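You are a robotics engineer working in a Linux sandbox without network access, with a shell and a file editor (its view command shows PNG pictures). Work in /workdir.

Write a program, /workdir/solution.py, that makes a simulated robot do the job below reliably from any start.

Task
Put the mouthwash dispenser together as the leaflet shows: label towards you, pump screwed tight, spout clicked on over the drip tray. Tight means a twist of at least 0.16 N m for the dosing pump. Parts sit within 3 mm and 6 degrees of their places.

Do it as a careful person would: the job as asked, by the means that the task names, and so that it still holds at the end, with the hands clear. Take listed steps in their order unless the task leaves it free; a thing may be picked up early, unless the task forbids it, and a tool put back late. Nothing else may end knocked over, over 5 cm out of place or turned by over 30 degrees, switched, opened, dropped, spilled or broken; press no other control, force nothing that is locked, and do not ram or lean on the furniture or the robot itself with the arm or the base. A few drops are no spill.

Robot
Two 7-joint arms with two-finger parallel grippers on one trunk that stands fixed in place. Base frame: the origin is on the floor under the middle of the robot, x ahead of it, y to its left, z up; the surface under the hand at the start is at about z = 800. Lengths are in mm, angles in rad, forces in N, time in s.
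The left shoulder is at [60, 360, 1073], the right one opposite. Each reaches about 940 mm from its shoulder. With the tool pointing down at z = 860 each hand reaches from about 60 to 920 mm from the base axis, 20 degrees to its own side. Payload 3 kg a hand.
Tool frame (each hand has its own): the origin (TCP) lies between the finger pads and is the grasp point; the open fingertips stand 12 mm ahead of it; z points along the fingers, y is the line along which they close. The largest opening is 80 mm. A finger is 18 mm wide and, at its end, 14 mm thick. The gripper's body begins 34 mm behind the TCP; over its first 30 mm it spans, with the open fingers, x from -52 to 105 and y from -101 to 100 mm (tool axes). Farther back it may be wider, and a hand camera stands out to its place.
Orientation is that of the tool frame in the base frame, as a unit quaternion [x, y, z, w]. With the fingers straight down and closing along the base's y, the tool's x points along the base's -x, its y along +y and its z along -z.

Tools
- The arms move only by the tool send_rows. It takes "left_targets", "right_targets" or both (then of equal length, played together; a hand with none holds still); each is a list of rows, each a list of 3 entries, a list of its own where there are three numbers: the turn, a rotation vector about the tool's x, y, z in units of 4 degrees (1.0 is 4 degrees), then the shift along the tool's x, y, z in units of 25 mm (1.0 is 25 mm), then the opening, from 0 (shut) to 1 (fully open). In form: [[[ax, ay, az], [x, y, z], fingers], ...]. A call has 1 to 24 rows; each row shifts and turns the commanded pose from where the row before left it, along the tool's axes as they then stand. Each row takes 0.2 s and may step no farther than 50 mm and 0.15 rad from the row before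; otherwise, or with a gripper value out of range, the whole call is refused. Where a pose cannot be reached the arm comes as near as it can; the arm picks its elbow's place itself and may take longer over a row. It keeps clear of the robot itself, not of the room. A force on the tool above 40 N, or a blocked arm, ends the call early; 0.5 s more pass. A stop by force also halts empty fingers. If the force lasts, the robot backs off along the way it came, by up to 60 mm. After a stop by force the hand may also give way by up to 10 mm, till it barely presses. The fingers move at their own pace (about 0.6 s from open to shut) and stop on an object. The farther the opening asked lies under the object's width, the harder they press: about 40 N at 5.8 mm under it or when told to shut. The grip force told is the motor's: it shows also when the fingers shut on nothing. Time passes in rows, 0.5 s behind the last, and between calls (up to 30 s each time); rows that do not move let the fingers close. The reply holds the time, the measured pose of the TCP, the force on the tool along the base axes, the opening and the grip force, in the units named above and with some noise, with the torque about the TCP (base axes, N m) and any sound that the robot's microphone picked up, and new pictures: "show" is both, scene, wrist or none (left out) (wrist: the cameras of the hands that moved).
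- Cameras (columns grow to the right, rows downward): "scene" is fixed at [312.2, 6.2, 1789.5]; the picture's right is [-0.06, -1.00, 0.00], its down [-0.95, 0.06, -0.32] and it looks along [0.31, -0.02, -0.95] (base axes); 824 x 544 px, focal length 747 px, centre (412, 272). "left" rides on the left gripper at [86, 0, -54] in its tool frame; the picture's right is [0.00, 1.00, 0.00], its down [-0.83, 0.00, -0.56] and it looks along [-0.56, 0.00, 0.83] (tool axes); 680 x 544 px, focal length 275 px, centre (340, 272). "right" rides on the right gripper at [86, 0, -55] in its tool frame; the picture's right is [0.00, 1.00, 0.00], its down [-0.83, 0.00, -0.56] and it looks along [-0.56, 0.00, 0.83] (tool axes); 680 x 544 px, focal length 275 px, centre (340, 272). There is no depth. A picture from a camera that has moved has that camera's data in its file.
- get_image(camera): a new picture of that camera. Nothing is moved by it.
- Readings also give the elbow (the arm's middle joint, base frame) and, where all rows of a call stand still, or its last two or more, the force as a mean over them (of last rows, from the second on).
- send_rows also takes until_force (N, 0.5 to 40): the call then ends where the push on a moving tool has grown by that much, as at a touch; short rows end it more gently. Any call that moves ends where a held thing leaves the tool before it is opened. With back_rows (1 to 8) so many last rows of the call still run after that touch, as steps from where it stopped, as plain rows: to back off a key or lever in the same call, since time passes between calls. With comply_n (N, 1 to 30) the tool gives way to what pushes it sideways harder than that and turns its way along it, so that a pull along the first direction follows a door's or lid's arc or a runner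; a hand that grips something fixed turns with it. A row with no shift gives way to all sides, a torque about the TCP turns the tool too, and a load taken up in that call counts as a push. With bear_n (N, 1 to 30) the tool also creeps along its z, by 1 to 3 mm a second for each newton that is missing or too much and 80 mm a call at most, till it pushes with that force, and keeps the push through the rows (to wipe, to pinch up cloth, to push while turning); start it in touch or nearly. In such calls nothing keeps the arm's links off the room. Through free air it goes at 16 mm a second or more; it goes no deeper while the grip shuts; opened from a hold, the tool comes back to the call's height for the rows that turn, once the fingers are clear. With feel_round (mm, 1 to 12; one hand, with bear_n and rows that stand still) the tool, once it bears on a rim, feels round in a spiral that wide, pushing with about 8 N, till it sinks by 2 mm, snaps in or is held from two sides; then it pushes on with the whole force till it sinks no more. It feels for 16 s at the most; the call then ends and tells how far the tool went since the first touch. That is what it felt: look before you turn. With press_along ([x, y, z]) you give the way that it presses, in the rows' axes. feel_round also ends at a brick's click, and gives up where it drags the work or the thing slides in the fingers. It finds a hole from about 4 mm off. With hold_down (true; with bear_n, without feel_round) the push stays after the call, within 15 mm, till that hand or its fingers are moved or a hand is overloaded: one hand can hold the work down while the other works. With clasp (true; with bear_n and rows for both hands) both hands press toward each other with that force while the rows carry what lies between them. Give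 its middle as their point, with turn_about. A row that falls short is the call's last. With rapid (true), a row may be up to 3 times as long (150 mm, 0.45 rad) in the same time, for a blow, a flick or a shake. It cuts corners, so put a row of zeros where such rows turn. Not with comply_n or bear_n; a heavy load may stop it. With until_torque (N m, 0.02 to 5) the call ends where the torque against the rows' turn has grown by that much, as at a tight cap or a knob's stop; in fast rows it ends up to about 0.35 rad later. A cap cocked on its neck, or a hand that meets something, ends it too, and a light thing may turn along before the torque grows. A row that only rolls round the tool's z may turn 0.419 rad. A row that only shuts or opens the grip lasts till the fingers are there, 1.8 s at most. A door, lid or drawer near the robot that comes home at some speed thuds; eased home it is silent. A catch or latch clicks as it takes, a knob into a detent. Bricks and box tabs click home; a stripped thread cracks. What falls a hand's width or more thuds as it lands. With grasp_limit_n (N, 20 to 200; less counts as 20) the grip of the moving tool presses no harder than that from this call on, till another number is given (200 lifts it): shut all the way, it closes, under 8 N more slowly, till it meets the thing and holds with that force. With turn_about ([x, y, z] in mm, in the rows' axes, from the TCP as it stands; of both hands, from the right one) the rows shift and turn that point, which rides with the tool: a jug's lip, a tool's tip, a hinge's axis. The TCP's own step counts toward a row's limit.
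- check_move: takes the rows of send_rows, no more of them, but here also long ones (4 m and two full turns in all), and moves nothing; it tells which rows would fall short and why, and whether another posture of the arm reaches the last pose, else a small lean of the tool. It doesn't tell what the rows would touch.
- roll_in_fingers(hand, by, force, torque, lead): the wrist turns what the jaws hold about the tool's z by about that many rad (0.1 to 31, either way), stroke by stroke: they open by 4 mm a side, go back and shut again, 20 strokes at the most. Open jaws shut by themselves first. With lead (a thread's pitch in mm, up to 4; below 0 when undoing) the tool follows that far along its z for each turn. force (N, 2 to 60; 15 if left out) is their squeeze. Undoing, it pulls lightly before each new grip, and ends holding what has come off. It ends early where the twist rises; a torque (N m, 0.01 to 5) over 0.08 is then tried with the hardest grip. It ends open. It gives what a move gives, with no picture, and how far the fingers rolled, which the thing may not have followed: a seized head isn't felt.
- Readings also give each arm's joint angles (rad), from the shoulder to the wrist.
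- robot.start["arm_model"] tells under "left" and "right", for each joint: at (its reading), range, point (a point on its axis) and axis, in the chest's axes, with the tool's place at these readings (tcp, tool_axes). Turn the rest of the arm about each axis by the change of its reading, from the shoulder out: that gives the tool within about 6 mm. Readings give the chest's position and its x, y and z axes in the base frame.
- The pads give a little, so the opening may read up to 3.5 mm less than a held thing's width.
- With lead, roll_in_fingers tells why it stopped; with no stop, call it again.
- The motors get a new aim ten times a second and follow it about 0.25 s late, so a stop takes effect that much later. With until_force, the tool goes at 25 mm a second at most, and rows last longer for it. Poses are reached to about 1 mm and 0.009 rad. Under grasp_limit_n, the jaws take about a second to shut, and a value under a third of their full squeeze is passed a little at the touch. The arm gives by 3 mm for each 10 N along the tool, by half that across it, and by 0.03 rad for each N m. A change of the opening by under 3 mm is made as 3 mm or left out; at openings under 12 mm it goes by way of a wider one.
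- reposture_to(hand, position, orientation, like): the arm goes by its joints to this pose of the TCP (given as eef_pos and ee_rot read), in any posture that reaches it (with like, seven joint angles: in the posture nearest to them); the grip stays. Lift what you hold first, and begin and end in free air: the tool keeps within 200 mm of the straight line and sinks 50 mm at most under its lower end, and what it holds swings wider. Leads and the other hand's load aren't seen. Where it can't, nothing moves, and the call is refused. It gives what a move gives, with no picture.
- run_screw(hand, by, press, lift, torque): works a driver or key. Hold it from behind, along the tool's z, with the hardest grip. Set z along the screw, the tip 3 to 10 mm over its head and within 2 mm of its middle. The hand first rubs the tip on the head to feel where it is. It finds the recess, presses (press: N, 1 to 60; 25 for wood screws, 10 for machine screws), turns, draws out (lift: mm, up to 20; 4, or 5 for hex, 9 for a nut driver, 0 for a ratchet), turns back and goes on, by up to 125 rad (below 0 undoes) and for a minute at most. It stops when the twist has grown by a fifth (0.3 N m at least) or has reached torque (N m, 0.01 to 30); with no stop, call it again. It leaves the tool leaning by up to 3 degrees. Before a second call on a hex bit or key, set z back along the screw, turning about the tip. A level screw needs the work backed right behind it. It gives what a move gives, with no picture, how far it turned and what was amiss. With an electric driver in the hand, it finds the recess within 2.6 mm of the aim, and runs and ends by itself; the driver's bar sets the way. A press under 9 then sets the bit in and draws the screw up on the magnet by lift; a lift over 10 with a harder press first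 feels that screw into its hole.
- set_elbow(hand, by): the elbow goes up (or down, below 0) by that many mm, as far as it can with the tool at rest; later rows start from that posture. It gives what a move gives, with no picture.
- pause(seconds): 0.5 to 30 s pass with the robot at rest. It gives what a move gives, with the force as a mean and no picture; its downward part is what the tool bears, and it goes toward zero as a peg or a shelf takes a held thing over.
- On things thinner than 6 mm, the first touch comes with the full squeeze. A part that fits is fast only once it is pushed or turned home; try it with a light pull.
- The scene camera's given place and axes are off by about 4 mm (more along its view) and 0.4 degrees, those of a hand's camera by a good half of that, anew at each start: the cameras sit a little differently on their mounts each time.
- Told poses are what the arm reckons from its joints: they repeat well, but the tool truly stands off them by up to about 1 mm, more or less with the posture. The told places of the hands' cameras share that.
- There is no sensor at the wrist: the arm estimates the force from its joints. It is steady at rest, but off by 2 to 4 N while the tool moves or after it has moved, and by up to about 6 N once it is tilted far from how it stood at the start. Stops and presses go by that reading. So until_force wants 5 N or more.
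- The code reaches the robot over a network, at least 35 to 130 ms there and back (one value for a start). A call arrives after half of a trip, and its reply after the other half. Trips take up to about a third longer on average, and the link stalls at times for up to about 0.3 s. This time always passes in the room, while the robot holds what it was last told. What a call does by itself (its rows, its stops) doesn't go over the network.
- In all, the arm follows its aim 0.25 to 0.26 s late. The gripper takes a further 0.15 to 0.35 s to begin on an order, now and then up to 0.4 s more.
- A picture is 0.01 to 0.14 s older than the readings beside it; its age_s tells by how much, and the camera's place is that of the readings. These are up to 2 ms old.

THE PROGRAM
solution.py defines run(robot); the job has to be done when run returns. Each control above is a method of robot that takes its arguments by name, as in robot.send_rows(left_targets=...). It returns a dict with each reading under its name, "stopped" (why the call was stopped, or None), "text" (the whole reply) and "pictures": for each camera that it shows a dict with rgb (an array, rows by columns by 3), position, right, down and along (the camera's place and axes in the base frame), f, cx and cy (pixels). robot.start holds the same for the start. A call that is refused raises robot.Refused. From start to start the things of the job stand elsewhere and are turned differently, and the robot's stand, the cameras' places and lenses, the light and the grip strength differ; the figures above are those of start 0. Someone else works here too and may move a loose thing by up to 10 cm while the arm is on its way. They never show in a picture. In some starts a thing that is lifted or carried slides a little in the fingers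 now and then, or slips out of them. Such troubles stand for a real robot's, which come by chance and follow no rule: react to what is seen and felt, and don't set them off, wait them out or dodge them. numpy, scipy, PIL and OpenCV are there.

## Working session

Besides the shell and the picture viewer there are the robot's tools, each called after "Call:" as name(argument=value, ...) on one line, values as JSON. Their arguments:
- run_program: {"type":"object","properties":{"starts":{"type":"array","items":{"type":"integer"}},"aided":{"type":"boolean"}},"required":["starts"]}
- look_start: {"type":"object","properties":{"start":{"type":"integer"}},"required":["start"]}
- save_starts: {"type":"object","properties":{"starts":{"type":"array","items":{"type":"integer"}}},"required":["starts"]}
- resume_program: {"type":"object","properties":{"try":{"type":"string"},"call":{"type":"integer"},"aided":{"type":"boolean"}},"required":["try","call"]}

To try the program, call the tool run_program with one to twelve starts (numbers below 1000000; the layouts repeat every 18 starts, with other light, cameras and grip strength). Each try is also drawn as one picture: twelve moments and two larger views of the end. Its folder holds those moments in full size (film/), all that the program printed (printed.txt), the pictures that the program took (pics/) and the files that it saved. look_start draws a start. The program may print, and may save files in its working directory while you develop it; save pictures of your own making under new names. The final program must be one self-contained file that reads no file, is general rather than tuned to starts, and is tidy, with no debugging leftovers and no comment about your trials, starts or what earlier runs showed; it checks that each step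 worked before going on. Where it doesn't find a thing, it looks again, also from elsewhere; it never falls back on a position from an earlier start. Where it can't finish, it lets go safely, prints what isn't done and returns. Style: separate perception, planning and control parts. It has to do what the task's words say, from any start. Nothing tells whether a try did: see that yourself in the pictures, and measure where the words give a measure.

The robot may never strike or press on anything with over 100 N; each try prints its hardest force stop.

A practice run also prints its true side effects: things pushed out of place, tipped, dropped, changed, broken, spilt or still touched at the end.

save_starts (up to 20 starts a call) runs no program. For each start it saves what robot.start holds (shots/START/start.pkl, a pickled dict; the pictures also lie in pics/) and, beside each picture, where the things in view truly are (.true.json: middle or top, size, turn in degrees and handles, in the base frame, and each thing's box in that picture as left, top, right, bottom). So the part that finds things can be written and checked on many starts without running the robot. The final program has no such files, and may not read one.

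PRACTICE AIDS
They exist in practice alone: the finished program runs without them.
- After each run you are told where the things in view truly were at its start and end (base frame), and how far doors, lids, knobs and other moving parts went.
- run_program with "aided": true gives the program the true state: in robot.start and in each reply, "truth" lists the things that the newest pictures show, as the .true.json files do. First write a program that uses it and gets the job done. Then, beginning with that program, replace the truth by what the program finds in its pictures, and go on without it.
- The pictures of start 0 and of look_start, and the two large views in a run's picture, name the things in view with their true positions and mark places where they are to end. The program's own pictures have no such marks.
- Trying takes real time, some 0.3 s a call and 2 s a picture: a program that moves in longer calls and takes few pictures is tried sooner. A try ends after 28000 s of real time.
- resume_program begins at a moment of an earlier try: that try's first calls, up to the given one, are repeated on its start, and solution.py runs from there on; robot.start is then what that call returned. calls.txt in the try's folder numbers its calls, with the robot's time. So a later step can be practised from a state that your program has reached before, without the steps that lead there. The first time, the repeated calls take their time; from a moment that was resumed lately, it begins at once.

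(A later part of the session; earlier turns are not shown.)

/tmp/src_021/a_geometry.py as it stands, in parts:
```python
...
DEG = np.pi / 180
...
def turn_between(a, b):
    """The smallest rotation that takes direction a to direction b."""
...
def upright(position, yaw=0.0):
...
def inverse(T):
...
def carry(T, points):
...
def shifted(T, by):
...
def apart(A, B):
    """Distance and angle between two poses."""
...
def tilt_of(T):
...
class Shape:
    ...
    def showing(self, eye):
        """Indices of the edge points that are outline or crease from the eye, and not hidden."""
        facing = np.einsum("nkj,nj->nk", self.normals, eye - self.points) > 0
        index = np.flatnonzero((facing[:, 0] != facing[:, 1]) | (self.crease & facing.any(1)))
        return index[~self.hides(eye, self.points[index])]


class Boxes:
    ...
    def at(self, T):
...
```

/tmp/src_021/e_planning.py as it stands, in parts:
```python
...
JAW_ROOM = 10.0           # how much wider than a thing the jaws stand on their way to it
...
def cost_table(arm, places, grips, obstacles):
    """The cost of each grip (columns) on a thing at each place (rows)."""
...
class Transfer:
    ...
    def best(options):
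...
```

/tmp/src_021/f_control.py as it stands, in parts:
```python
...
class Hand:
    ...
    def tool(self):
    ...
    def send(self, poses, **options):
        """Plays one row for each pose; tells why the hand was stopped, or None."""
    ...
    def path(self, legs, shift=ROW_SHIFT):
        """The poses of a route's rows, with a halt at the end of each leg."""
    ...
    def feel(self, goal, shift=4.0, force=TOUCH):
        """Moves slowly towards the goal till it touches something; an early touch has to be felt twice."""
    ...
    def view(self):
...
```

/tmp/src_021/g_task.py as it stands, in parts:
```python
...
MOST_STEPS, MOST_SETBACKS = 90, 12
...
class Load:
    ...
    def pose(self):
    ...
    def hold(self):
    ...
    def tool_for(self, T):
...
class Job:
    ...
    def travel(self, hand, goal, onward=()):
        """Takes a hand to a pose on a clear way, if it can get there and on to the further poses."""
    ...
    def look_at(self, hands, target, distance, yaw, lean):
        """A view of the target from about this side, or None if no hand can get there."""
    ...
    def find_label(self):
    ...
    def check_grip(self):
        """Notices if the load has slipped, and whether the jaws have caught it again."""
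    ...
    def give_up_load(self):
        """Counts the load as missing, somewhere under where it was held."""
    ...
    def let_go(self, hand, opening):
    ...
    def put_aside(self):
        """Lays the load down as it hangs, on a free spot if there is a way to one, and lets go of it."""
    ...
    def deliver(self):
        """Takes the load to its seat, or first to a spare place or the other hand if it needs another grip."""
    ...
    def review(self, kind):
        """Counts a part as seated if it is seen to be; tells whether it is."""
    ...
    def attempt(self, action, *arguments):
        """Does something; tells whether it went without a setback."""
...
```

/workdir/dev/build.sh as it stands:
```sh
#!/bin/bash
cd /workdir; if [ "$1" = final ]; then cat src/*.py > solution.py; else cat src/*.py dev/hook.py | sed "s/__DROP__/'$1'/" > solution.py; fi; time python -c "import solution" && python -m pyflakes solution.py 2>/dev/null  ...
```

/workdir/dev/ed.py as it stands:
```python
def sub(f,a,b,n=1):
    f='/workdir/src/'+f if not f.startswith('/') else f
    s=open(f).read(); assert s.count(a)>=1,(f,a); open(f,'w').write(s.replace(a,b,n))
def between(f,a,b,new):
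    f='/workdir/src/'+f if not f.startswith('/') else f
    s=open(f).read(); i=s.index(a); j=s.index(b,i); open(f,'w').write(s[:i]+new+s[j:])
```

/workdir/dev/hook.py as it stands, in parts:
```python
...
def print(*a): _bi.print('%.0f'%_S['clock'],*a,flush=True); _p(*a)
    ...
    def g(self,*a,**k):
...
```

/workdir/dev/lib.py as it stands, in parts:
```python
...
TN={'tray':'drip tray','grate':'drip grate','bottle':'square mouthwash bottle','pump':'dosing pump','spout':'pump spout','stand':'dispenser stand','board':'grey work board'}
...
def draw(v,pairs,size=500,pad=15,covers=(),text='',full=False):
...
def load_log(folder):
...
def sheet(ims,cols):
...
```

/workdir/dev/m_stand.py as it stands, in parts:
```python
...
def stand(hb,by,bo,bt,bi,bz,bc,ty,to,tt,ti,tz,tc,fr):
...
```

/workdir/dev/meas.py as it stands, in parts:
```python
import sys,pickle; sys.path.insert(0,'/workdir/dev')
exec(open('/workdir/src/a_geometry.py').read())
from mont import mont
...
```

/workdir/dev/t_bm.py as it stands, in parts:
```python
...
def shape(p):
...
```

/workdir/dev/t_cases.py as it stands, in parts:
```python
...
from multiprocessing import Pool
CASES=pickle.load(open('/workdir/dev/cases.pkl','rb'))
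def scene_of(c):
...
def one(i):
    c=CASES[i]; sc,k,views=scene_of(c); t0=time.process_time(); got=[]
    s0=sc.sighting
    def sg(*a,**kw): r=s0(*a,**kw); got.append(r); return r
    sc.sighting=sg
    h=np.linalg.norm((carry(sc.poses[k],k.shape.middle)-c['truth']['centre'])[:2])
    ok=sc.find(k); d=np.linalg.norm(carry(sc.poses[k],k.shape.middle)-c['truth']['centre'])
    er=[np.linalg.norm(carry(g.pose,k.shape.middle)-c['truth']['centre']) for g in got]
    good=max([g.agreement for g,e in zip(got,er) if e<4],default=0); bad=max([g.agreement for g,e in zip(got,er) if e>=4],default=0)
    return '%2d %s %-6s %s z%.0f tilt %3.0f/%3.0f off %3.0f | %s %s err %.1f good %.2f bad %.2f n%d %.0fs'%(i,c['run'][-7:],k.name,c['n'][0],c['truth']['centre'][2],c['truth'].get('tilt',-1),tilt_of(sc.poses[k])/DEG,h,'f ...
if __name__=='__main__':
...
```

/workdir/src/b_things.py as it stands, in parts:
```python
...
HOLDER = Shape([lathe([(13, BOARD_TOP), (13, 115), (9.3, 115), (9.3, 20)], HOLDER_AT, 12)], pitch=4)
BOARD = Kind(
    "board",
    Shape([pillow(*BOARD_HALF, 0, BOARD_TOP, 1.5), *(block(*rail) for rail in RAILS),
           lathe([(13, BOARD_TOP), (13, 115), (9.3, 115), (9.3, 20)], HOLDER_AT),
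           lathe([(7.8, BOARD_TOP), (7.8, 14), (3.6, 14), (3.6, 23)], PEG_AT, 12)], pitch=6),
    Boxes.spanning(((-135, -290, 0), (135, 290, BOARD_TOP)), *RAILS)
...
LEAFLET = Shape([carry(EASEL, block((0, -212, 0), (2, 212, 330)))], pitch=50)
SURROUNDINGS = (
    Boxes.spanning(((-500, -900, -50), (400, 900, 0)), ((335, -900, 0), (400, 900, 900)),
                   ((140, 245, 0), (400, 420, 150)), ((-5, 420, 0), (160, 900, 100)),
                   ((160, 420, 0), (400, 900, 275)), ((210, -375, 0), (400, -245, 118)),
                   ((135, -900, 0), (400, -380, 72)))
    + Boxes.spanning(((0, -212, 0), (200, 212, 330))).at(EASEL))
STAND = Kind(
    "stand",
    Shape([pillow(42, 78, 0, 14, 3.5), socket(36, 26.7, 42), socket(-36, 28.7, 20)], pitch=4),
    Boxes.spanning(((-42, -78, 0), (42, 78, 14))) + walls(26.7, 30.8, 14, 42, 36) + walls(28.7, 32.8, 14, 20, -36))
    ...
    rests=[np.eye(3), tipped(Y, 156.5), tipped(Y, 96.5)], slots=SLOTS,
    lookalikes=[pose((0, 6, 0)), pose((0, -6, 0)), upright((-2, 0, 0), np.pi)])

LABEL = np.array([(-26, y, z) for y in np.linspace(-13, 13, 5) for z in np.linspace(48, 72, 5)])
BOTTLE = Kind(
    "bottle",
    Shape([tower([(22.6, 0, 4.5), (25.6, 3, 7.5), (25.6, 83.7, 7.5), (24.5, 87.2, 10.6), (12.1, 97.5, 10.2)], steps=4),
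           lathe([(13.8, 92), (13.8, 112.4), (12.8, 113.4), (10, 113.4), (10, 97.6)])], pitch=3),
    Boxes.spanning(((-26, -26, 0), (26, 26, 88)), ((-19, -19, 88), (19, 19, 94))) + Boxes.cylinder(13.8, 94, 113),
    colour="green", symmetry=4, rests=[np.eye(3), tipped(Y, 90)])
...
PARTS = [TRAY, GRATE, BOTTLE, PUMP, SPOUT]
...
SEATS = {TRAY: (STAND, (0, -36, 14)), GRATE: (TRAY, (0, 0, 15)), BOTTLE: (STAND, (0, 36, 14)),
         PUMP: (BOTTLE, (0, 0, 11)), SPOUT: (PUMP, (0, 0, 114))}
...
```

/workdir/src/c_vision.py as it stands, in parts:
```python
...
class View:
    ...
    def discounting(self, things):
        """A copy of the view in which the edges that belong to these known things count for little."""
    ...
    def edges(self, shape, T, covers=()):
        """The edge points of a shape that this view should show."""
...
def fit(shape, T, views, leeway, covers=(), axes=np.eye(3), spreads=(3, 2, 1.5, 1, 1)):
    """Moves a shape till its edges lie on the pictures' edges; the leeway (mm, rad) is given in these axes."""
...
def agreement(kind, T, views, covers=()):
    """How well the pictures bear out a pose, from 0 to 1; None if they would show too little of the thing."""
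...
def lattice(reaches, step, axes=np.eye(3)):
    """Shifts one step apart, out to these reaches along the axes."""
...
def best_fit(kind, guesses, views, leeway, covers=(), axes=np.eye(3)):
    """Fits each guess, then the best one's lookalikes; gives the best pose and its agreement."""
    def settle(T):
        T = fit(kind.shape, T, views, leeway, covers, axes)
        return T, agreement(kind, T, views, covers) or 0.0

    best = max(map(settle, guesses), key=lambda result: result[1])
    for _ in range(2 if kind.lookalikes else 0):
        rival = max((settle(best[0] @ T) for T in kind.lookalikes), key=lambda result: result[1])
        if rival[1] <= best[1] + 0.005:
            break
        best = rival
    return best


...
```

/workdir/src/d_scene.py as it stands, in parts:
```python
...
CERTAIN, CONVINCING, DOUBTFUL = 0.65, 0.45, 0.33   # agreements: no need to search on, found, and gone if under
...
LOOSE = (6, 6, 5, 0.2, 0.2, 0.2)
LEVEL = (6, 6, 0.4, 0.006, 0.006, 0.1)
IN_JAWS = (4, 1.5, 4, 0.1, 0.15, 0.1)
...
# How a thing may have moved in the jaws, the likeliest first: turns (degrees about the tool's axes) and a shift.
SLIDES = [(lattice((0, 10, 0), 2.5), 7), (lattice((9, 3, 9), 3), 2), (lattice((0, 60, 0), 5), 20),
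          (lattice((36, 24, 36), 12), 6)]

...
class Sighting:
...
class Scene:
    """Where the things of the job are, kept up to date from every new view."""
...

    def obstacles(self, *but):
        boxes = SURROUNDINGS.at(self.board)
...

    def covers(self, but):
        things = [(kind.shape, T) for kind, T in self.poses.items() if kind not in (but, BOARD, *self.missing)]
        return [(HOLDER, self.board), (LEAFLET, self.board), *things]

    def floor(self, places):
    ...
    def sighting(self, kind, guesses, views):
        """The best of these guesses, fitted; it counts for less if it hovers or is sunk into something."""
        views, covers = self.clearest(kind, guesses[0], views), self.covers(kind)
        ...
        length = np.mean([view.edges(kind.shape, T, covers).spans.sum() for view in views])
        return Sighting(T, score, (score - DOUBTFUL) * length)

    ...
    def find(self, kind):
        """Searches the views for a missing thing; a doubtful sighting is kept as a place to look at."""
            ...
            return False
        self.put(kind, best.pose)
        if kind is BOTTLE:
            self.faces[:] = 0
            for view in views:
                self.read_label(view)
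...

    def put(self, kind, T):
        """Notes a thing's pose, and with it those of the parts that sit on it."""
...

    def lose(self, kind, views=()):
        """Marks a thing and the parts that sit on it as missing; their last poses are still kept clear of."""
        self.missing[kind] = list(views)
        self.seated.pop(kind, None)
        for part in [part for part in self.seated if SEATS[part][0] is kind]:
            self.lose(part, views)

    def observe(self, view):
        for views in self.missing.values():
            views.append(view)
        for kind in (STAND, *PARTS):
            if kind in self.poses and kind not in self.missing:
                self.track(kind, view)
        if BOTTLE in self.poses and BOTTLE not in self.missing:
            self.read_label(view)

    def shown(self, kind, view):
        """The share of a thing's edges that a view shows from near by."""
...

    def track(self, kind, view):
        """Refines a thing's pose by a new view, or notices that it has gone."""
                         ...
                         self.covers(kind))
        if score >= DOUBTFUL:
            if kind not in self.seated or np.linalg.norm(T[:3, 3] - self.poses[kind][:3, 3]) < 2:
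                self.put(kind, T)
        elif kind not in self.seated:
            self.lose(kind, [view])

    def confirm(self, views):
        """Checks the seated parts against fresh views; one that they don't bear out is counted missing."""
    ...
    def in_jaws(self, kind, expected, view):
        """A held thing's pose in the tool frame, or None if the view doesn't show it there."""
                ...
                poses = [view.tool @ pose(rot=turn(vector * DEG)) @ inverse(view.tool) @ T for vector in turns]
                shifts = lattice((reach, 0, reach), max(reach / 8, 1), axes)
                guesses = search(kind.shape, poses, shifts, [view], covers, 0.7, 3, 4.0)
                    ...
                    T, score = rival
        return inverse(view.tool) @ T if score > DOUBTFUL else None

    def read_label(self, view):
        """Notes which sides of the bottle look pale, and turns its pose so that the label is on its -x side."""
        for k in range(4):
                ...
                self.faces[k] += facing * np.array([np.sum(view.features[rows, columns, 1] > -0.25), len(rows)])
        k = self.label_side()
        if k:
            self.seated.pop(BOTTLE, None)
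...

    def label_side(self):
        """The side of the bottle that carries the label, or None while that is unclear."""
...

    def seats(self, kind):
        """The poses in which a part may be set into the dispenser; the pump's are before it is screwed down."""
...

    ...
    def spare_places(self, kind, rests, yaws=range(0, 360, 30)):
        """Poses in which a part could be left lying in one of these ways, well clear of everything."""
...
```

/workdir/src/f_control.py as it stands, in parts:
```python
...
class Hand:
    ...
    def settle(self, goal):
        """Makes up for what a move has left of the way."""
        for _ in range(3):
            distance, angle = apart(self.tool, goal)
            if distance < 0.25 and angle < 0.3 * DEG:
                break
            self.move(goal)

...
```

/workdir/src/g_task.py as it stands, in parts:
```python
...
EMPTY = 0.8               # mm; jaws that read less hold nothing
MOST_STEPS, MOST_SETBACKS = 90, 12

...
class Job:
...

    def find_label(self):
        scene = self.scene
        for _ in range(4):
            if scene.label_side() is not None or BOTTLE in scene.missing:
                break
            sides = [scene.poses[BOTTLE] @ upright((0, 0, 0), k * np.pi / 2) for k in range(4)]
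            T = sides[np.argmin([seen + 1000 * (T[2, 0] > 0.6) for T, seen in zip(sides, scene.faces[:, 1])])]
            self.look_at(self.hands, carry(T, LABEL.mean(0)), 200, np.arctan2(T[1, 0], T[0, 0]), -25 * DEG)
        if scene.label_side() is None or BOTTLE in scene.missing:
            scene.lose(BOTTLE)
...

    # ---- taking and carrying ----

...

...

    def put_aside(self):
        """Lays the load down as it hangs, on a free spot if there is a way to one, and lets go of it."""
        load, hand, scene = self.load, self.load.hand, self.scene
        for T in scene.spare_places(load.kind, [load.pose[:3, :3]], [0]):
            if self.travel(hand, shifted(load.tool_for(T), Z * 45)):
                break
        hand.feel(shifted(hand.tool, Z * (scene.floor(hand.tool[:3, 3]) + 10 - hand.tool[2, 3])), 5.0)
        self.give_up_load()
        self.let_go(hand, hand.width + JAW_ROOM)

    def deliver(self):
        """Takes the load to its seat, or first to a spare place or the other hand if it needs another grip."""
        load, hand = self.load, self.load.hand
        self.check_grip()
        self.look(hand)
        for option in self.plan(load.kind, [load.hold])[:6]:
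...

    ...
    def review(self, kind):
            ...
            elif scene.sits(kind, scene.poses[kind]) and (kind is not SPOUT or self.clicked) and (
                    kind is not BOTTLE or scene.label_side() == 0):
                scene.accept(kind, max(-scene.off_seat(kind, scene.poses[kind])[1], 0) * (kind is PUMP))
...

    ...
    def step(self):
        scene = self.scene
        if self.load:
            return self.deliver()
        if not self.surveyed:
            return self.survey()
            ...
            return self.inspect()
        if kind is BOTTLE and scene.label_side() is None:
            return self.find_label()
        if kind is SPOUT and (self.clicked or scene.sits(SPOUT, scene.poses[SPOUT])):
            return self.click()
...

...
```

```bash
cd /workdir/dev && export OMP_NUM_THREADS=1; cat > /tmp/t5.py <<'EOF'
import sys; sys.path.insert(0,'/workdir/dev')
from t_cases import *
def f(i):
    sc,k,views=scene_of(CASES[i]); sc.find(k); T=sc.poses[k]; print(i,carry(T,k.shape.middle),[(v.edges(k.shape,T,sc.covers(k)).lengths.sum().round(),agreement(k,T,[v],sc.covers(k))) for v in views])
    return [cv2.resize(draw(v,[(k.shape,T)],400,40,sc.covers(k)),(400,400)) for v in views[-3:]]
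with Pool(2) as p: sheet(sum(p.map(f,[47,48,25]),[]),3)
EOF
python /tmp/t5.py
```

```text
47 [ 813.  -530.8  817.9] [(np.float64(0.0), None), (np.float64(188.0), np.float64(0.22564607856678906)), (np.float64(505.0), np.float64(0.8043634944685469))]
25 [ 550.8 -343.9  819.9] [(np.float64(1194.0), np.float64(0.6877084893242661)), (np.float64(849.0), np.float64(0.639094066706239)), (np.float64(938.0), np.float64(0.6881948547564779))]
```

View /workdir/v/a.png

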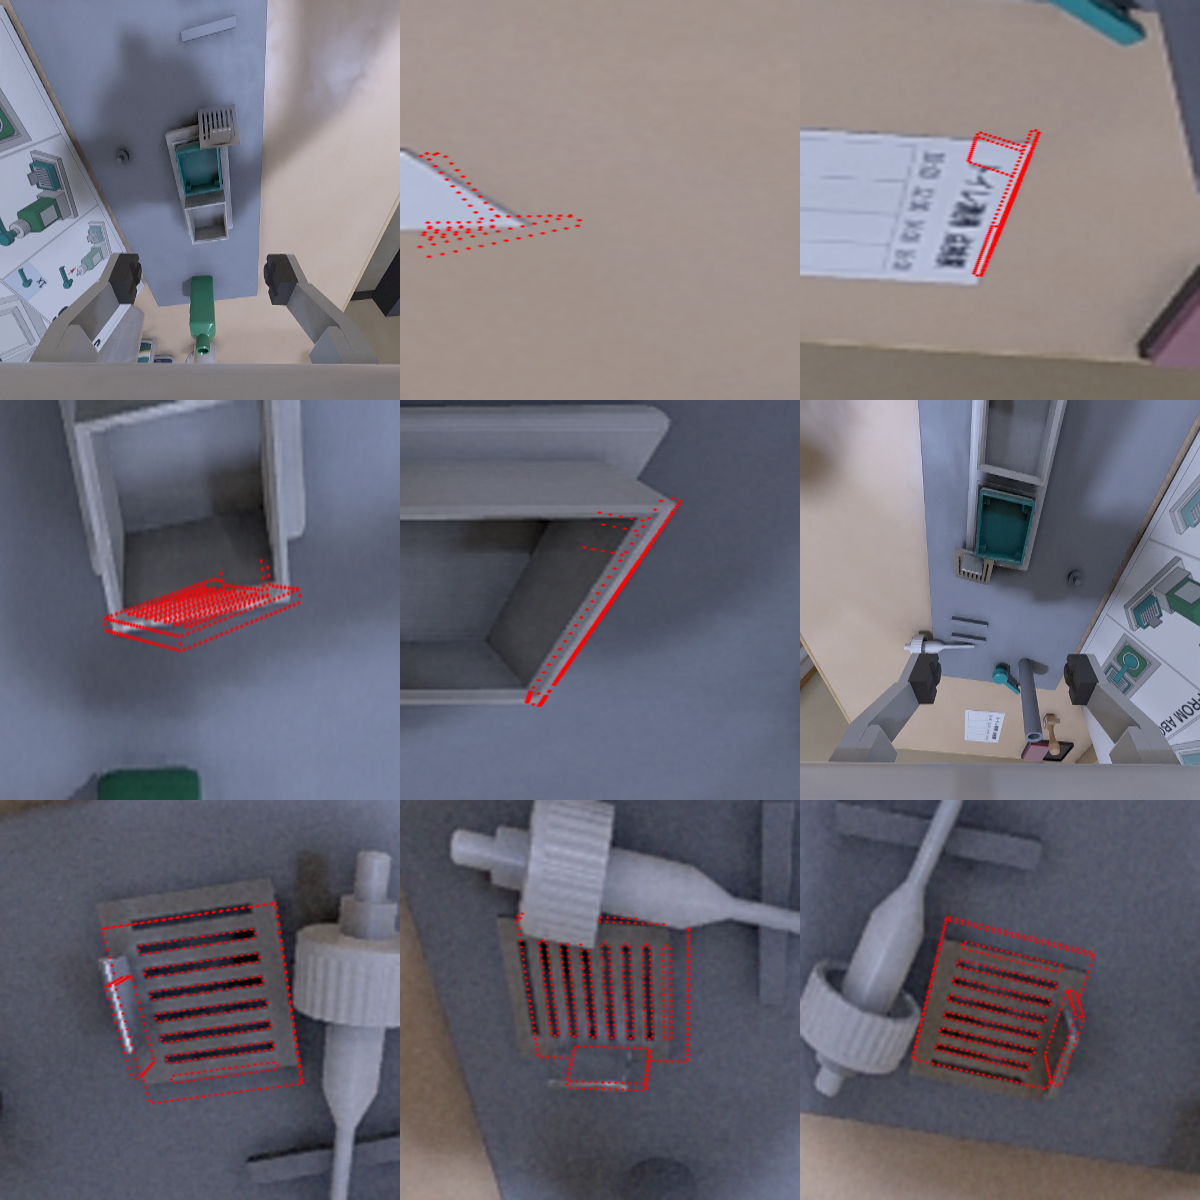

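```bash
cd /workdir && python - <<'EOF'
import sys; sys.path.insert(0,'dev')
from ed import *
sub('a_geometry.py','''        facing = np.einsum("nkj,nj->nk", self.normals, eye - self.points) > 0
        index = np.flatnonzero((facing[:, 0] != facing[:, 1]) | (self.crease & facing.any(1)))
''','''        one, other = np.einsum("nkj,nj->kn", self.normals, eye - self.points) / np.linalg.norm(eye - self.middle)
        index = np.flatnonzero(((one > 0) != (other > 0)) | (self.crease & (np.maximum(one, other) > 0.25)))
''')
EOF
grep -n "pads(" src/*.py; cd dev; export OMP_NUM_THREADS=1; cat > /tmp/t6.py <<'EOF'
import sys; sys.path.insert(0,'/workdir/dev')
from t_cases import *
for i in (25,41,21):
    c=CASES[i]; sc,k,views=scene_of(c); sc.find(k); T=sc.poses[k]; tr=c['truth']['centre']; cov=sc.covers(k)
    vs=[v.discounting([(BOARD.shape,sc.board),*cov]) for v in views]
    print(i)
    for L in [np.eye(4)]+k.lookalikes+[None]:
        U0=T@L if L is not None else shifted(T,tr-carry(T,k.shape.middle))
        for sp in ((3,2,1.5,1,1),(1.5,1,1,1)):
            U=fit(k.shape,U0,vs,LOOSE,cov,spreads=sp); print('  ',carry(U,k.shape.middle)-tr,'%.1f %.2f %.2f'%(tilt_of(U)/DEG,agreement(k,U,vs,cov),agreement(k,U,views,cov)),end='')
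        print()
EOF
python /tmp/t6.py
```

```text
src/b_things.py:134:def pads(opening):
src/c_vision.py:16:        view, shape = copy.copy(view), pads(opening)
25
   [ 0.8  7.1 -0.1] 1.2 0.66 0.67   [ 0.8  7.1 -0.1] 1.2 0.66 0.67
   [ 1.1 13.2 -0.3] 2.0 0.59 0.61   [ 1.1 13.2 -0.2] 1.8 0.59 0.61
   [ 0.5  1.  -0. ] 0.6 0.82 0.83   [ 0.5  1.  -0. ] 0.6 0.82 0.84
   [ 0.8  7.2 -0.1] 1.7 0.60 0.62   [-1.1  7.2 -0.1] 1.2 0.58 0.60
   [ 0.5  1.  -0. ] 0.6 0.82 0.84   [ 0.5  1.  -0. ] 0.6 0.82 0.83
41
   [-2.2 -0.2  0.1] 0.7 0.66 0.66   [-2.3 -0.2  0.1] 0.5 0.66 0.66
   [-3.2  5.8 -0.1] 1.4 0.55 0.55   [-3.4  5.8 -0.1] 1.4 0.55 0.55
   [-1.2 -6.1  0.1] 0.9 0.55 0.56   [-1.3 -6.1  0.1] 0.9 0.55 0.55
   [-3.8 -0.5  0.1] 1.0 0.65 0.65   [-3.9 -0.5  0.1] 0.9 0.65 0.65
   [0.4 0.2 0.1] 0.5 0.81 0.81   [0.4 0.2 0.1] 0.5 0.81 0.81
21
   [-1.5  0.9 -1.4] 0.4 0.81 0.81   [-1.5  0.9 -1.4] 0.4 0.81 0.81
   [ 2.6 -3.6 -1.5] 1.1 0.65 0.65   [ 2.6 -3.6 -1.5] 1.2 0.65 0.65
   [-5.6  5.3 -1.8] 0.9 0.67 0.67   [-5.6  5.3 -1.8] 1.0 0.67 0.67
   [-1.4  0.9 -1.4] 1.0 0.72 0.72   [-0.   2.2 -1.5] 0.6 0.70 0.70
   [-1.5  0.9 -1.4] 0.5 0.81 0.81   [-1.   0.2  1.6] 2.4 0.50 0.50
```

```bash
cd /workdir && python - <<'EOF'
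import sys; sys.path.insert(0,'dev')
from ed import *
sub('b_things.py','''    lookalikes=[pose((0, 6, 0)), pose((0, -6, 0)), upright((-2, 0, 0), np.pi)])''',
'''    lookalikes=[*(pose(shift) for shift in (6 * Y, -6 * Y, 2.5 * X, -2.5 * X)), upright((-2, 0, 0), np.pi)])''')
sub('c_vision.py','for _ in range(2 if kind.lookalikes else 0):','for _ in range(5 if kind.lookalikes else 0):')
sub('d_scene.py','LEVEL = (6, 6, 0.4, 0.006, 0.006, 0.1)','LEVEL = (20, 20, 0.4, 0.006, 0.006, 0.1)')
sub('d_scene.py','''SLIDES = [(lattice((0, 10, 0), 2.5), 7), (lattice((9, 3, 9), 3), 2), (lattice((0, 60, 0), 5), 20),
          (lattice((36, 24, 36), 12), 6)]''','''SLIDES = [(lattice((0, 10, 0), 2.5), 7), (lattice((9, 3, 9), 3), 2), (lattice((0, 10, 0), 5), 44),
          (lattice((0, 60, 0), 5), 20), (lattice((36, 24, 36), 12), 6)]''')
sub('d_scene.py','''    def covers(self, but):
        things = [(kind.shape, T) for kind, T in self.poses.items() if kind not in (but, BOARD, *self.missing)]
        return [(HOLDER, self.board), (LEAFLET, self.board), *things]
''','''    def knows(self, kind):
        """Whether a thing's pose can be relied on; the seated parts go with the stand."""
        return kind in self.poses and kind not in self.missing and not (STAND in self.missing and kind in self.seated)

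    def covers(self, but):
        things = [(kind.shape, self.poses[kind]) for kind in (STAND, *PARTS) if kind is not but and self.knows(kind)]
        return [(HOLDER, self.board), (LEAFLET, self.board), *things]
''')
between('d_scene.py','    def obstacles(','    def knows(','''    def obstacles(self, but=None):
        boxes = SURROUNDINGS.at(self.board)
        for kind, T in self.poses.items():
            if kind is not but and not (but is STAND and kind in self.seated):
                boxes += kind.boxes.at(T)
        return boxes

''')
sub('d_scene.py','''        self.put(kind, best.pose)
        if kind is BOTTLE:''','''        self.put(kind, best.pose)
        if kind is STAND:
            self.confirm(views)
        if kind is BOTTLE:''')
between('d_scene.py','    def lose(','    def shown(','''    def lose(self, kind, views=()):
        """Marks a thing as missing, and with a part those that sit on it; their last poses are still kept clear of."""
        self.missing[kind] = list(views)
        self.seated.pop(kind, None)
        for part in [part for part in self.seated if SEATS[part][0] is kind is not STAND]:
            self.lose(part, views)

    def observe(self, view):
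        for views in self.missing.values():
            views.append(view)
        for kind in (STAND, *PARTS):
            if self.knows(kind):
                self.track(kind, view)
        if self.knows(BOTTLE):
            self.read_label(view)

''')
sub('d_scene.py','''        if score >= DOUBTFUL:
            if kind not in self.seated or np.linalg.norm(T[:3, 3] - self.poses[kind][:3, 3]) < 2:
                self.put(kind, T)
        elif''','''        moved = np.linalg.norm(carry(T, kind.shape.middle) - carry(self.poses[kind], kind.shape.middle))
        if score >= DOUBTFUL and moved < (2 if kind in self.seated else 9):
            self.put(kind, T)
        elif''')
sub('d_scene.py','max(reach / 8, 1), axes)','np.clip(reach / 8, 1, 2), axes)')
sub('d_scene.py','''        return inverse(view.tool) @ T if score > DOUBTFUL else None
''','''        distance, angle = apart(T, view.tool @ expected)
        needed = DOUBTFUL if distance < 8 and angle < 8 * DEG else (CONVINCING + CERTAIN) / 2
        return inverse(view.tool) @ T if score > needed else None
''')
sub('d_scene.py','''turns its pose so that the label is on its -x side."""''','''turns its pose to have the likeliest for the label at -x."""''')
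sub('d_scene.py','''        k = self.label_side()
        if k:''','''        k = np.argmax((self.faces[:, 0] + 1) / (self.faces[:, 1] + 3))
        if k:''')
between('d_scene.py','    def label_side(','    def seats(','''    def knows_label(self):
        """Whether the label has been seen, or else all the three bare sides."""
        pale, seen = self.faces.T
        share = np.where(seen > 4, pale / np.maximum(seen, 1), np.nan)
        return np.sum(share > 0.5) == 1 or np.sum(share < 0.25) == 3

''')
between('g_task.py','    def find_label(','    # ---- taking','''    def find_label(self):
        """Looks at the bottle's sides, the least seen first, till it is clear where the label is."""
        scene, start = self.scene, self.scene.poses[BOTTLE]
        for k in np.argsort(scene.faces[:, 1]):
            T = start @ upright((0, 0, 0), k * np.pi / 2)
            if scene.knows(BOTTLE) and not scene.knows_label() and T[2, 0] < 0.6:
                self.look_at(self.hands, carry(T, LABEL.mean(0)), 200, np.arctan2(T[1, 0], T[0, 0]), -25 * DEG)

''')
sub('g_task.py','kind is not BOTTLE or scene.label_side() == 0):','kind is not BOTTLE or scene.knows_label()):')
sub('g_task.py','''        if kind is BOTTLE and scene.label_side() is None:
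            return self.find_label()
''','''        if kind is BOTTLE and not scene.knows_label():
            self.find_label()
            if scene.missing or self.review(BOTTLE):
                return None
''')
between('g_task.py','    def put_aside(','    def deliver(','''    def put_aside(self):
        """Lays the load down, on a free spot if there is a way to one, and lets go of it."""
        load, hand, scene = self.load, self.load.hand, self.scene
        self.check_grip()
        hand.send(hand.path([(shifted(hand.tool, Z * 40), None)], 10.0))
        rots = [load.pose[:3, :3], turn_between(hand.tool[:3, 2], -Z) @ load.pose[:3, :3]]
        places = [T for rot in rots for T in scene.spare_places(load.kind, [rot], [0])]
        for T, cost in zip(places, cost_table(hand.arm, places, [load.hold.grip], scene.obstacles())[:, 0]):
            if np.isfinite(cost) and self.travel(hand, shifted(load.tool_for(T), Z * 80)):
                break
        hand.feel(shifted(hand.tool, Z * (scene.floor(hand.tool[:3, 3]) + 10 - hand.tool[2, 3])), 5.0)
        self.give_up_load()
        self.let_go(hand, hand.width + JAW_ROOM)

''')
sub('g_task.py','MOST_STEPS, MOST_SETBACKS = 90, 12','MOST_STEPS, MOST_SETBACKS = 120, 30')
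sub('g_task.py','''        if self.load:
            self.attempt(self.put_aside)
''','''        for _ in range(3):
            if self.load:
                self.attempt(self.put_aside)
''')
EOF
grep -n "label_side\|obstacles(" src/*.py dev/hook.py | grep -v "self.obstacles()" | head -30
cd dev; export OMP_NUM_THREADS=1; cat > /tmp/t7.py <<'EOF'
import sys; sys.path.insert(0,'/workdir/dev')
from lib import *
for run,n in (('021_start60',40),('021_start63',29)):
    L=load_log('/workdir/runs/'+run); e,p=L[n],L[n-1]; sc=Scene(); sc.poses={k:T for k,T in e['P'].items() if k is not BOTTLE}; sc.poses[BOARD]=e['board']; sc.missing={}
    exp=inverse(p['view'].tool)@p['P'][BOTTLE]; t0=time.time(); r=sc.in_jaws(BOTTLE,exp,e['view'])
    if r is None: print('None'); continue
    T=e['view'].tool@r; print(carry(T,BOTTLE.shape.middle)-e['truth'][TN['bottle']]['centre'],agreement(BOTTLE,T,[e['view']],sc.covers(BOTTLE)),tilt_of(T)/DEG,time.time()-t0)
EOF
python /tmp/t7.py; python t_cases.py 25 41 47 48
```

```text
src/d_scene.py:64:    def obstacles(self, but=None):
src/d_scene.py:131:        free = Boxes.spanning((-np.ones(3), np.ones(3))).at(probes).gap(self.obstacles(kind), 2) > 1
src/d_scene.py:142:            score -= 0.04 * max(abs(kind.boxes.at(T).gap(self.obstacles(kind))[0]) - 3.5, 0)
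src/d_scene.py:149:        heights = self.obstacles(kind).tops(level_grid(place[:2], (half, half), cell, 0)[..., :2])
src/d_scene.py:343:        places, obstacles = carry(self.board, [(*spot, 0) for spot in SPARE_SPOTS]), self.obstacles(kind)
src/g_task.py:55:    def obstacles(self):
src/g_task.py:57:        obstacles = self.scene.obstacles()
src/g_task.py:167:                            self.arms, scene.obstacles(kind))
src/g_task.py:173:        holds = holds_on(kind, T, self.arms, self.scene.obstacles(kind))
src/g_task.py:255:        for T, cost in zip(places, cost_table(hand.arm, places, [load.hold.grip], scene.obstacles())[:, 0]):
src/g_task.py:375:                   for grip, cost in zip(grips, cost_table(arm, [planned_for], grips, scene.obstacles(PUMP))[0])
[ 1.   0.2 -1.5] 0.7084287999754002 0.2271473614590985 1.2611029148101807
[-0.7 -0.  -0.3] 0.7721492543207384 0.23841430870327215 1.0634424686431885
25 start66 grate  26 z820 tilt   0/  1 off  56 | found OK err 1.1 good 0.82 bad 0.57 n3 10s
41 start69 grate  30 z820 tilt   0/  0 off  42 | found OK err 0.5 good 0.81 bad 0.24 n3 13s
47 start70 grate  26 z835 tilt  55/ 55 off  31 | found OK err 1.0 good 0.61 bad 0.63 n18 107s
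48 start70 grate  55 z830 tilt  28/130 off  48 | found WRONG err 166.4 good 0.00 bad 0.67 n17 75s
```

```bash
cd /workdir/dev; export OMP_NUM_THREADS=1; python - <<'EOF'
from ed import *
sub('/workdir/dev/t_cases.py',"    return '%2d","    full=k.shape.lengths[k.shape.showing(k.shape.middle+k.rests[0].T@(60,40,200))].sum(); ex=' '.join('%s%.2f:%.2f'%('+' if e<4 else '-',g.agreement,g.weight/(g.agreement-DOUBTFUL)/full) for g,e in zip(got,er) if g.agreement>0.5)\n    return '%2d")
sub('/workdir/dev/t_cases.py',"n%d %.0fs'%","n%d %.0fs %s'%"); sub('/workdir/dev/t_cases.py',"time.process_time()-t0)","time.process_time()-t0,ex)")
EOF
timeout 570 python t_cases.py 47 48 1 6 10 13 15 23 24 26 38 40 44 46 50 52 | cut -c1-22,50-
```

```text
47 start70 grate  26 zfound OK err 1.0 good 0.61 bad 0.63 n18 101s -0.54:0.22 -0.63:0.19 +0.61:0.73
48 start70 grate  55 zfound WRONG err 166.4 good 0.00 bad 0.67 n17 70s -0.61:0.29 -0.61:0.29 -0.67:0.29
 1 start60 grate  27 zfound OK err 1.3 good 0.85 bad 0.38 n3 7s +0.85:0.98
 6 start62 tray   15 zfound OK err 1.1 good 0.77 bad 0.59 n4 7s -0.59:1.09 +0.77:1.08 -0.52:0.51
10 start62 spout  70 zfound OK err 3.5 good 0.78 bad 0.54 n11 33s -0.54:1.00 -0.52:0.97 -0.54:1.01 +0.78:1.23 +0.78:1.23
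13 start63 bottle 30 zfound OK err 0.3 good 0.73 bad 0.44 n17 50s +0.73:0.89
15 start64 grate  18 zfound OK err 0.7 good 0.86 bad 0.58 n2 5s +0.86:0.82 -0.58:0.82
23 start65 spout  62 zfound OK err 1.3 good 0.80 bad 0.65 n11 33s -0.65:0.99 -0.64:1.04 -0.65:0.99 +0.78:1.25 +0.80:1.25
24 start66 tray   15 zfound OK err 1.2 good 0.76 bad 0.51 n9 17s -0.51:1.05 +0.76:1.03 +0.67:0.53
26 start66 grate  33 zfound OK err 1.2 good 0.82 bad 0.51 n3 8s +0.82:1.00 -0.51:0.89
38 start68 bottle 60 zfound OK err 2.0 good 0.79 bad 0.53 n4 4s +0.79:0.67 -0.53:0.86
40 start69 tray   18 zfound OK err 1.3 good 0.82 bad 0.40 n10 20s +0.82:0.44 +0.82:0.44
44 start69 pump   60 zNONE  OK err 1.0 good 0.56 bad 0.26 n18 46s +0.56:0.68 +0.56:0.69 +0.56:0.69 +0.56:0.69
46 start70 tray   15 zfound OK err 1.3 good 0.81 bad 0.60 n3 5s -0.60:1.09 +0.67:1.10 +0.81:0.52
50 start71 bottle 27 zfound OK err 1.2 good 0.80 bad 0.58 n11 17s -0.58:0.70 +0.80:0.70 +0.80:0.70
52 start71 pump   45 zNONE  OK err 1.2 good 0.63 bad 0.32 n18 59s +0.62:0.99 +0.62:0.99 +0.62:0.99 +0.63:0.99
```

```bash
cd /workdir && python - <<'EOF'
import sys; sys.path.insert(0,'dev')
from ed import *
sub('d_scene.py','''it counts for less if it hovers or is sunk into something."""''','''it counts for less if it hovers, is sunk into something or shows little."""''')
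sub('d_scene.py','''        return Sighting(T, score, (score - DOUBTFUL) * length)''','''        usual = kind.shape.lengths[kind.shape.showing(kind.shape.middle + (60, 40, 200) @ kind.rests[0])].sum()
        score *= min(length / (0.45 * usual), 1)
        return Sighting(T, score, (score - DOUBTFUL) * length)''')
EOF
cd dev; export OMP_NUM_THREADS=1; cat t_find.py; cd ..; dev/build.sh "tray grate bottle pump spout"
```

```text
from lib import *
import multiprocessing as mp
def one(folder):
    s=int(folder.split('start')[1]); views,lenses=load_survey(folder); sc=Scene(); t=time.time()
    for v in views:
        if v.lens.quality<.75: v.lens.calibrate(v,80)
    assert sc.find_board(start_views(s%18))
    for v in views: sc.observe(v)
    sc.find(STAND); sc.calibrate(views); out=['%2d %.2f %.2f %s'%(s,*[apart(l.mount,l.told)[1]/DEG for l in lenses.values()],sc.poses[STAND][:3,3]+(0,0,21)-LAY[s%18]['dispenser stand']['centre'])]; t1=time.time()
    for k in (BOTTLE,TRAY,SPOUT,GRATE,PUMP):
        if sc.find(k):
            d,y,tl=err(k,sc.poses[k],s); a=agreement(k,sc.poses[k],sc.clearest(k,sc.poses[k],views,3),sc.covers(k))
            out.append('%s %.2f %.1f %3.0f%s'%(k.name,a,np.linalg.norm(d),y,'!' if np.linalg.norm(d)>2.5 or abs(y)>5 else ''))
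        else: out.append(k.name+' MISSING')
    print(' | '.join(out),'%.0f+%.0fs'%(t1-t,time.time()-t1),flush=True)
    return folder,({k.name:T for k,T in sc.poses.items()},{h:l.mount for h,l in lenses.items()})
if __name__=='__main__':
    fs=[f for f in SURVEYS if len(sys.argv)<2 or f.split('start')[1] in sys.argv[1:]]
    with mp.Pool(2) as p: r=dict(p.map(one,fs,1))
    if len(sys.argv)<2: pickle.dump(r,open('/workdir/dev/found.pkl','wb'))
real	0m0.781s
user	0m0.655s
sys	0m0.098s
```

```bash
cd /workdir/dev; export OMP_NUM_THREADS=1; timeout 570 python t_find.py
```

```text
37 0.15 0.21 [-0.5  0.2  0.6] | bottle 0.78 1.1  -1 | tray 0.85 1.4   0 | spout 0.79 1.0   0 | grate 0.83 0.7   1 | pump 0.68 0.7  90! 6+32s
36 0.15 0.42 [ 0.2 -0.2 -0.6] | bottle 0.81 0.6  -0 | tray 0.83 1.0  -1 | spout 0.79 1.9   0 | grate 0.84 0.6   1 | pump 0.75 1.0   0 13+30s
39 0.33 0.11 [0.2 0.1 0.2] | bottle 0.82 0.5   0 | tray 0.73 0.4  -0 | spout 0.77 0.2  -0 | grate 0.82 0.3   0 | pump 0.72 0.4   0 6+31s
38 0.04 0.49 [ 0.3 -0.   0.4] | bottle 0.80 0.5   1 | tray 0.84 0.4  -1 | spout 0.82 1.3   0 | grate 0.85 1.0  -0 | pump 0.75 0.8   0 13+33s
40 0.24 0.13 [ 0.4  0.4 -0.1] | bottle 0.79 1.0  -0 | tray 0.76 3.5   0! | spout 0.85 1.2   0 | grate 0.79 0.4   0 | pump 0.68 0.6  -0 13+30s
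41 0.27 0.11 [ 0.3  0.7 -0.1] | bottle 0.79 1.0  -0 | tray 0.77 1.1   0 | spout 0.83 0.5   0 | grate 0.81 1.0  -0 | pump 0.69 0.6   0 13+31s
42 0.10 0.35 [ 0.3 -0.1 -0.1] | bottle 0.84 0.7   0 | tray 0.82 0.1  -0 | spout 0.79 0.5   0 | grate 0.85 0.3   0 | pump 0.76 0.4  -0 6+33s
43 0.06 0.11 [ 0.1 -0.   0.6] | bottle 0.80 0.2  -0 | tray 0.80 0.3   0 | spout 0.81 1.2   0 | grate 0.62 1.0  -1 | pump 0.69 1.6  -0 13+54s
44 0.37 0.18 [-0.2  1.3  0.6] | bottle 0.76 0.6  -1 | tray 0.76 0.8   1 | spout 0.73 1.4   0 | grate 0.84 1.9   1 | pump 0.66 0.7  -0 13+53s
45 0.18 0.30 [-0.8  0.2  0.7] | bottle 0.82 1.2  -1 | tray 0.80 1.5  -0 | spout 0.79 1.9  -0 | grate 0.83 1.4  -0 | pump 0.67 2.1  -0 6+34s
46 0.20 0.22 [ 0.2  0.1 -0.2] | bottle 0.85 1.0  -0 | tray 0.86 0.5   0 | spout 0.81 0.4  -0 | grate 0.89 0.6  -0 | pump 0.72 0.4  -1 6+40s
47 0.26 0.41 [ 0.  -0.1  0.5] | bottle 0.81 0.4   0 | tray 0.79 0.7  -1 | spout 0.78 0.3   0 | grate 0.79 1.3  -0 | pump 0.72 2.0   1 6+45s
49 0.37 0.15 [-0.3 -0.3  0.1] | bottle 0.77 0.8  -0 | tray 0.74 0.6   0 | spout 0.78 1.0  -1 | grate 0.80 1.1  -0 | pump 0.69 0.3  -0 17+50s
12 0.18 0.09 [0.  1.  0.2] | bottle 0.76 0.7   1 | tray 0.73 1.2  -0 | spout 0.76 1.0   1 | grate MISSING | pump 0.64 2.1  -1 18+95s
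50 0.14 0.20 [-0.3  0.3  0.3] | bottle 0.83 0.6   0 | tray 0.83 0.6  -1 | spout 0.73 0.5  -0 | grate 0.81 1.4   0 | pump MISSING 18+67s
51 0.42 0.15 [ 0.2 -0.3  0.4] | bottle 0.81 0.5  -2 | tray 0.76 0.7   1 | spout 0.81 0.4  -0 | grate 0.80 1.0   0 | pump MISSING 16+68s
16 0.11 0.18 [ 0.1 -0.  -0.1] | bottle 0.82 1.1   0 | tray 0.78 1.0  -0 | spout 0.79 0.8   0 | grate 0.85 0.6   1 | pump 0.71 0.6   2 8+40s
53 0.30 0.09 [-0.   0.1  0.2] | bottle 0.76 0.4  -0 | tray 0.73 0.7   0 | spout 0.79 0.6  -0 | grate 0.85 0.5   0 | pump 0.69 0.3  -0 7+41s
```

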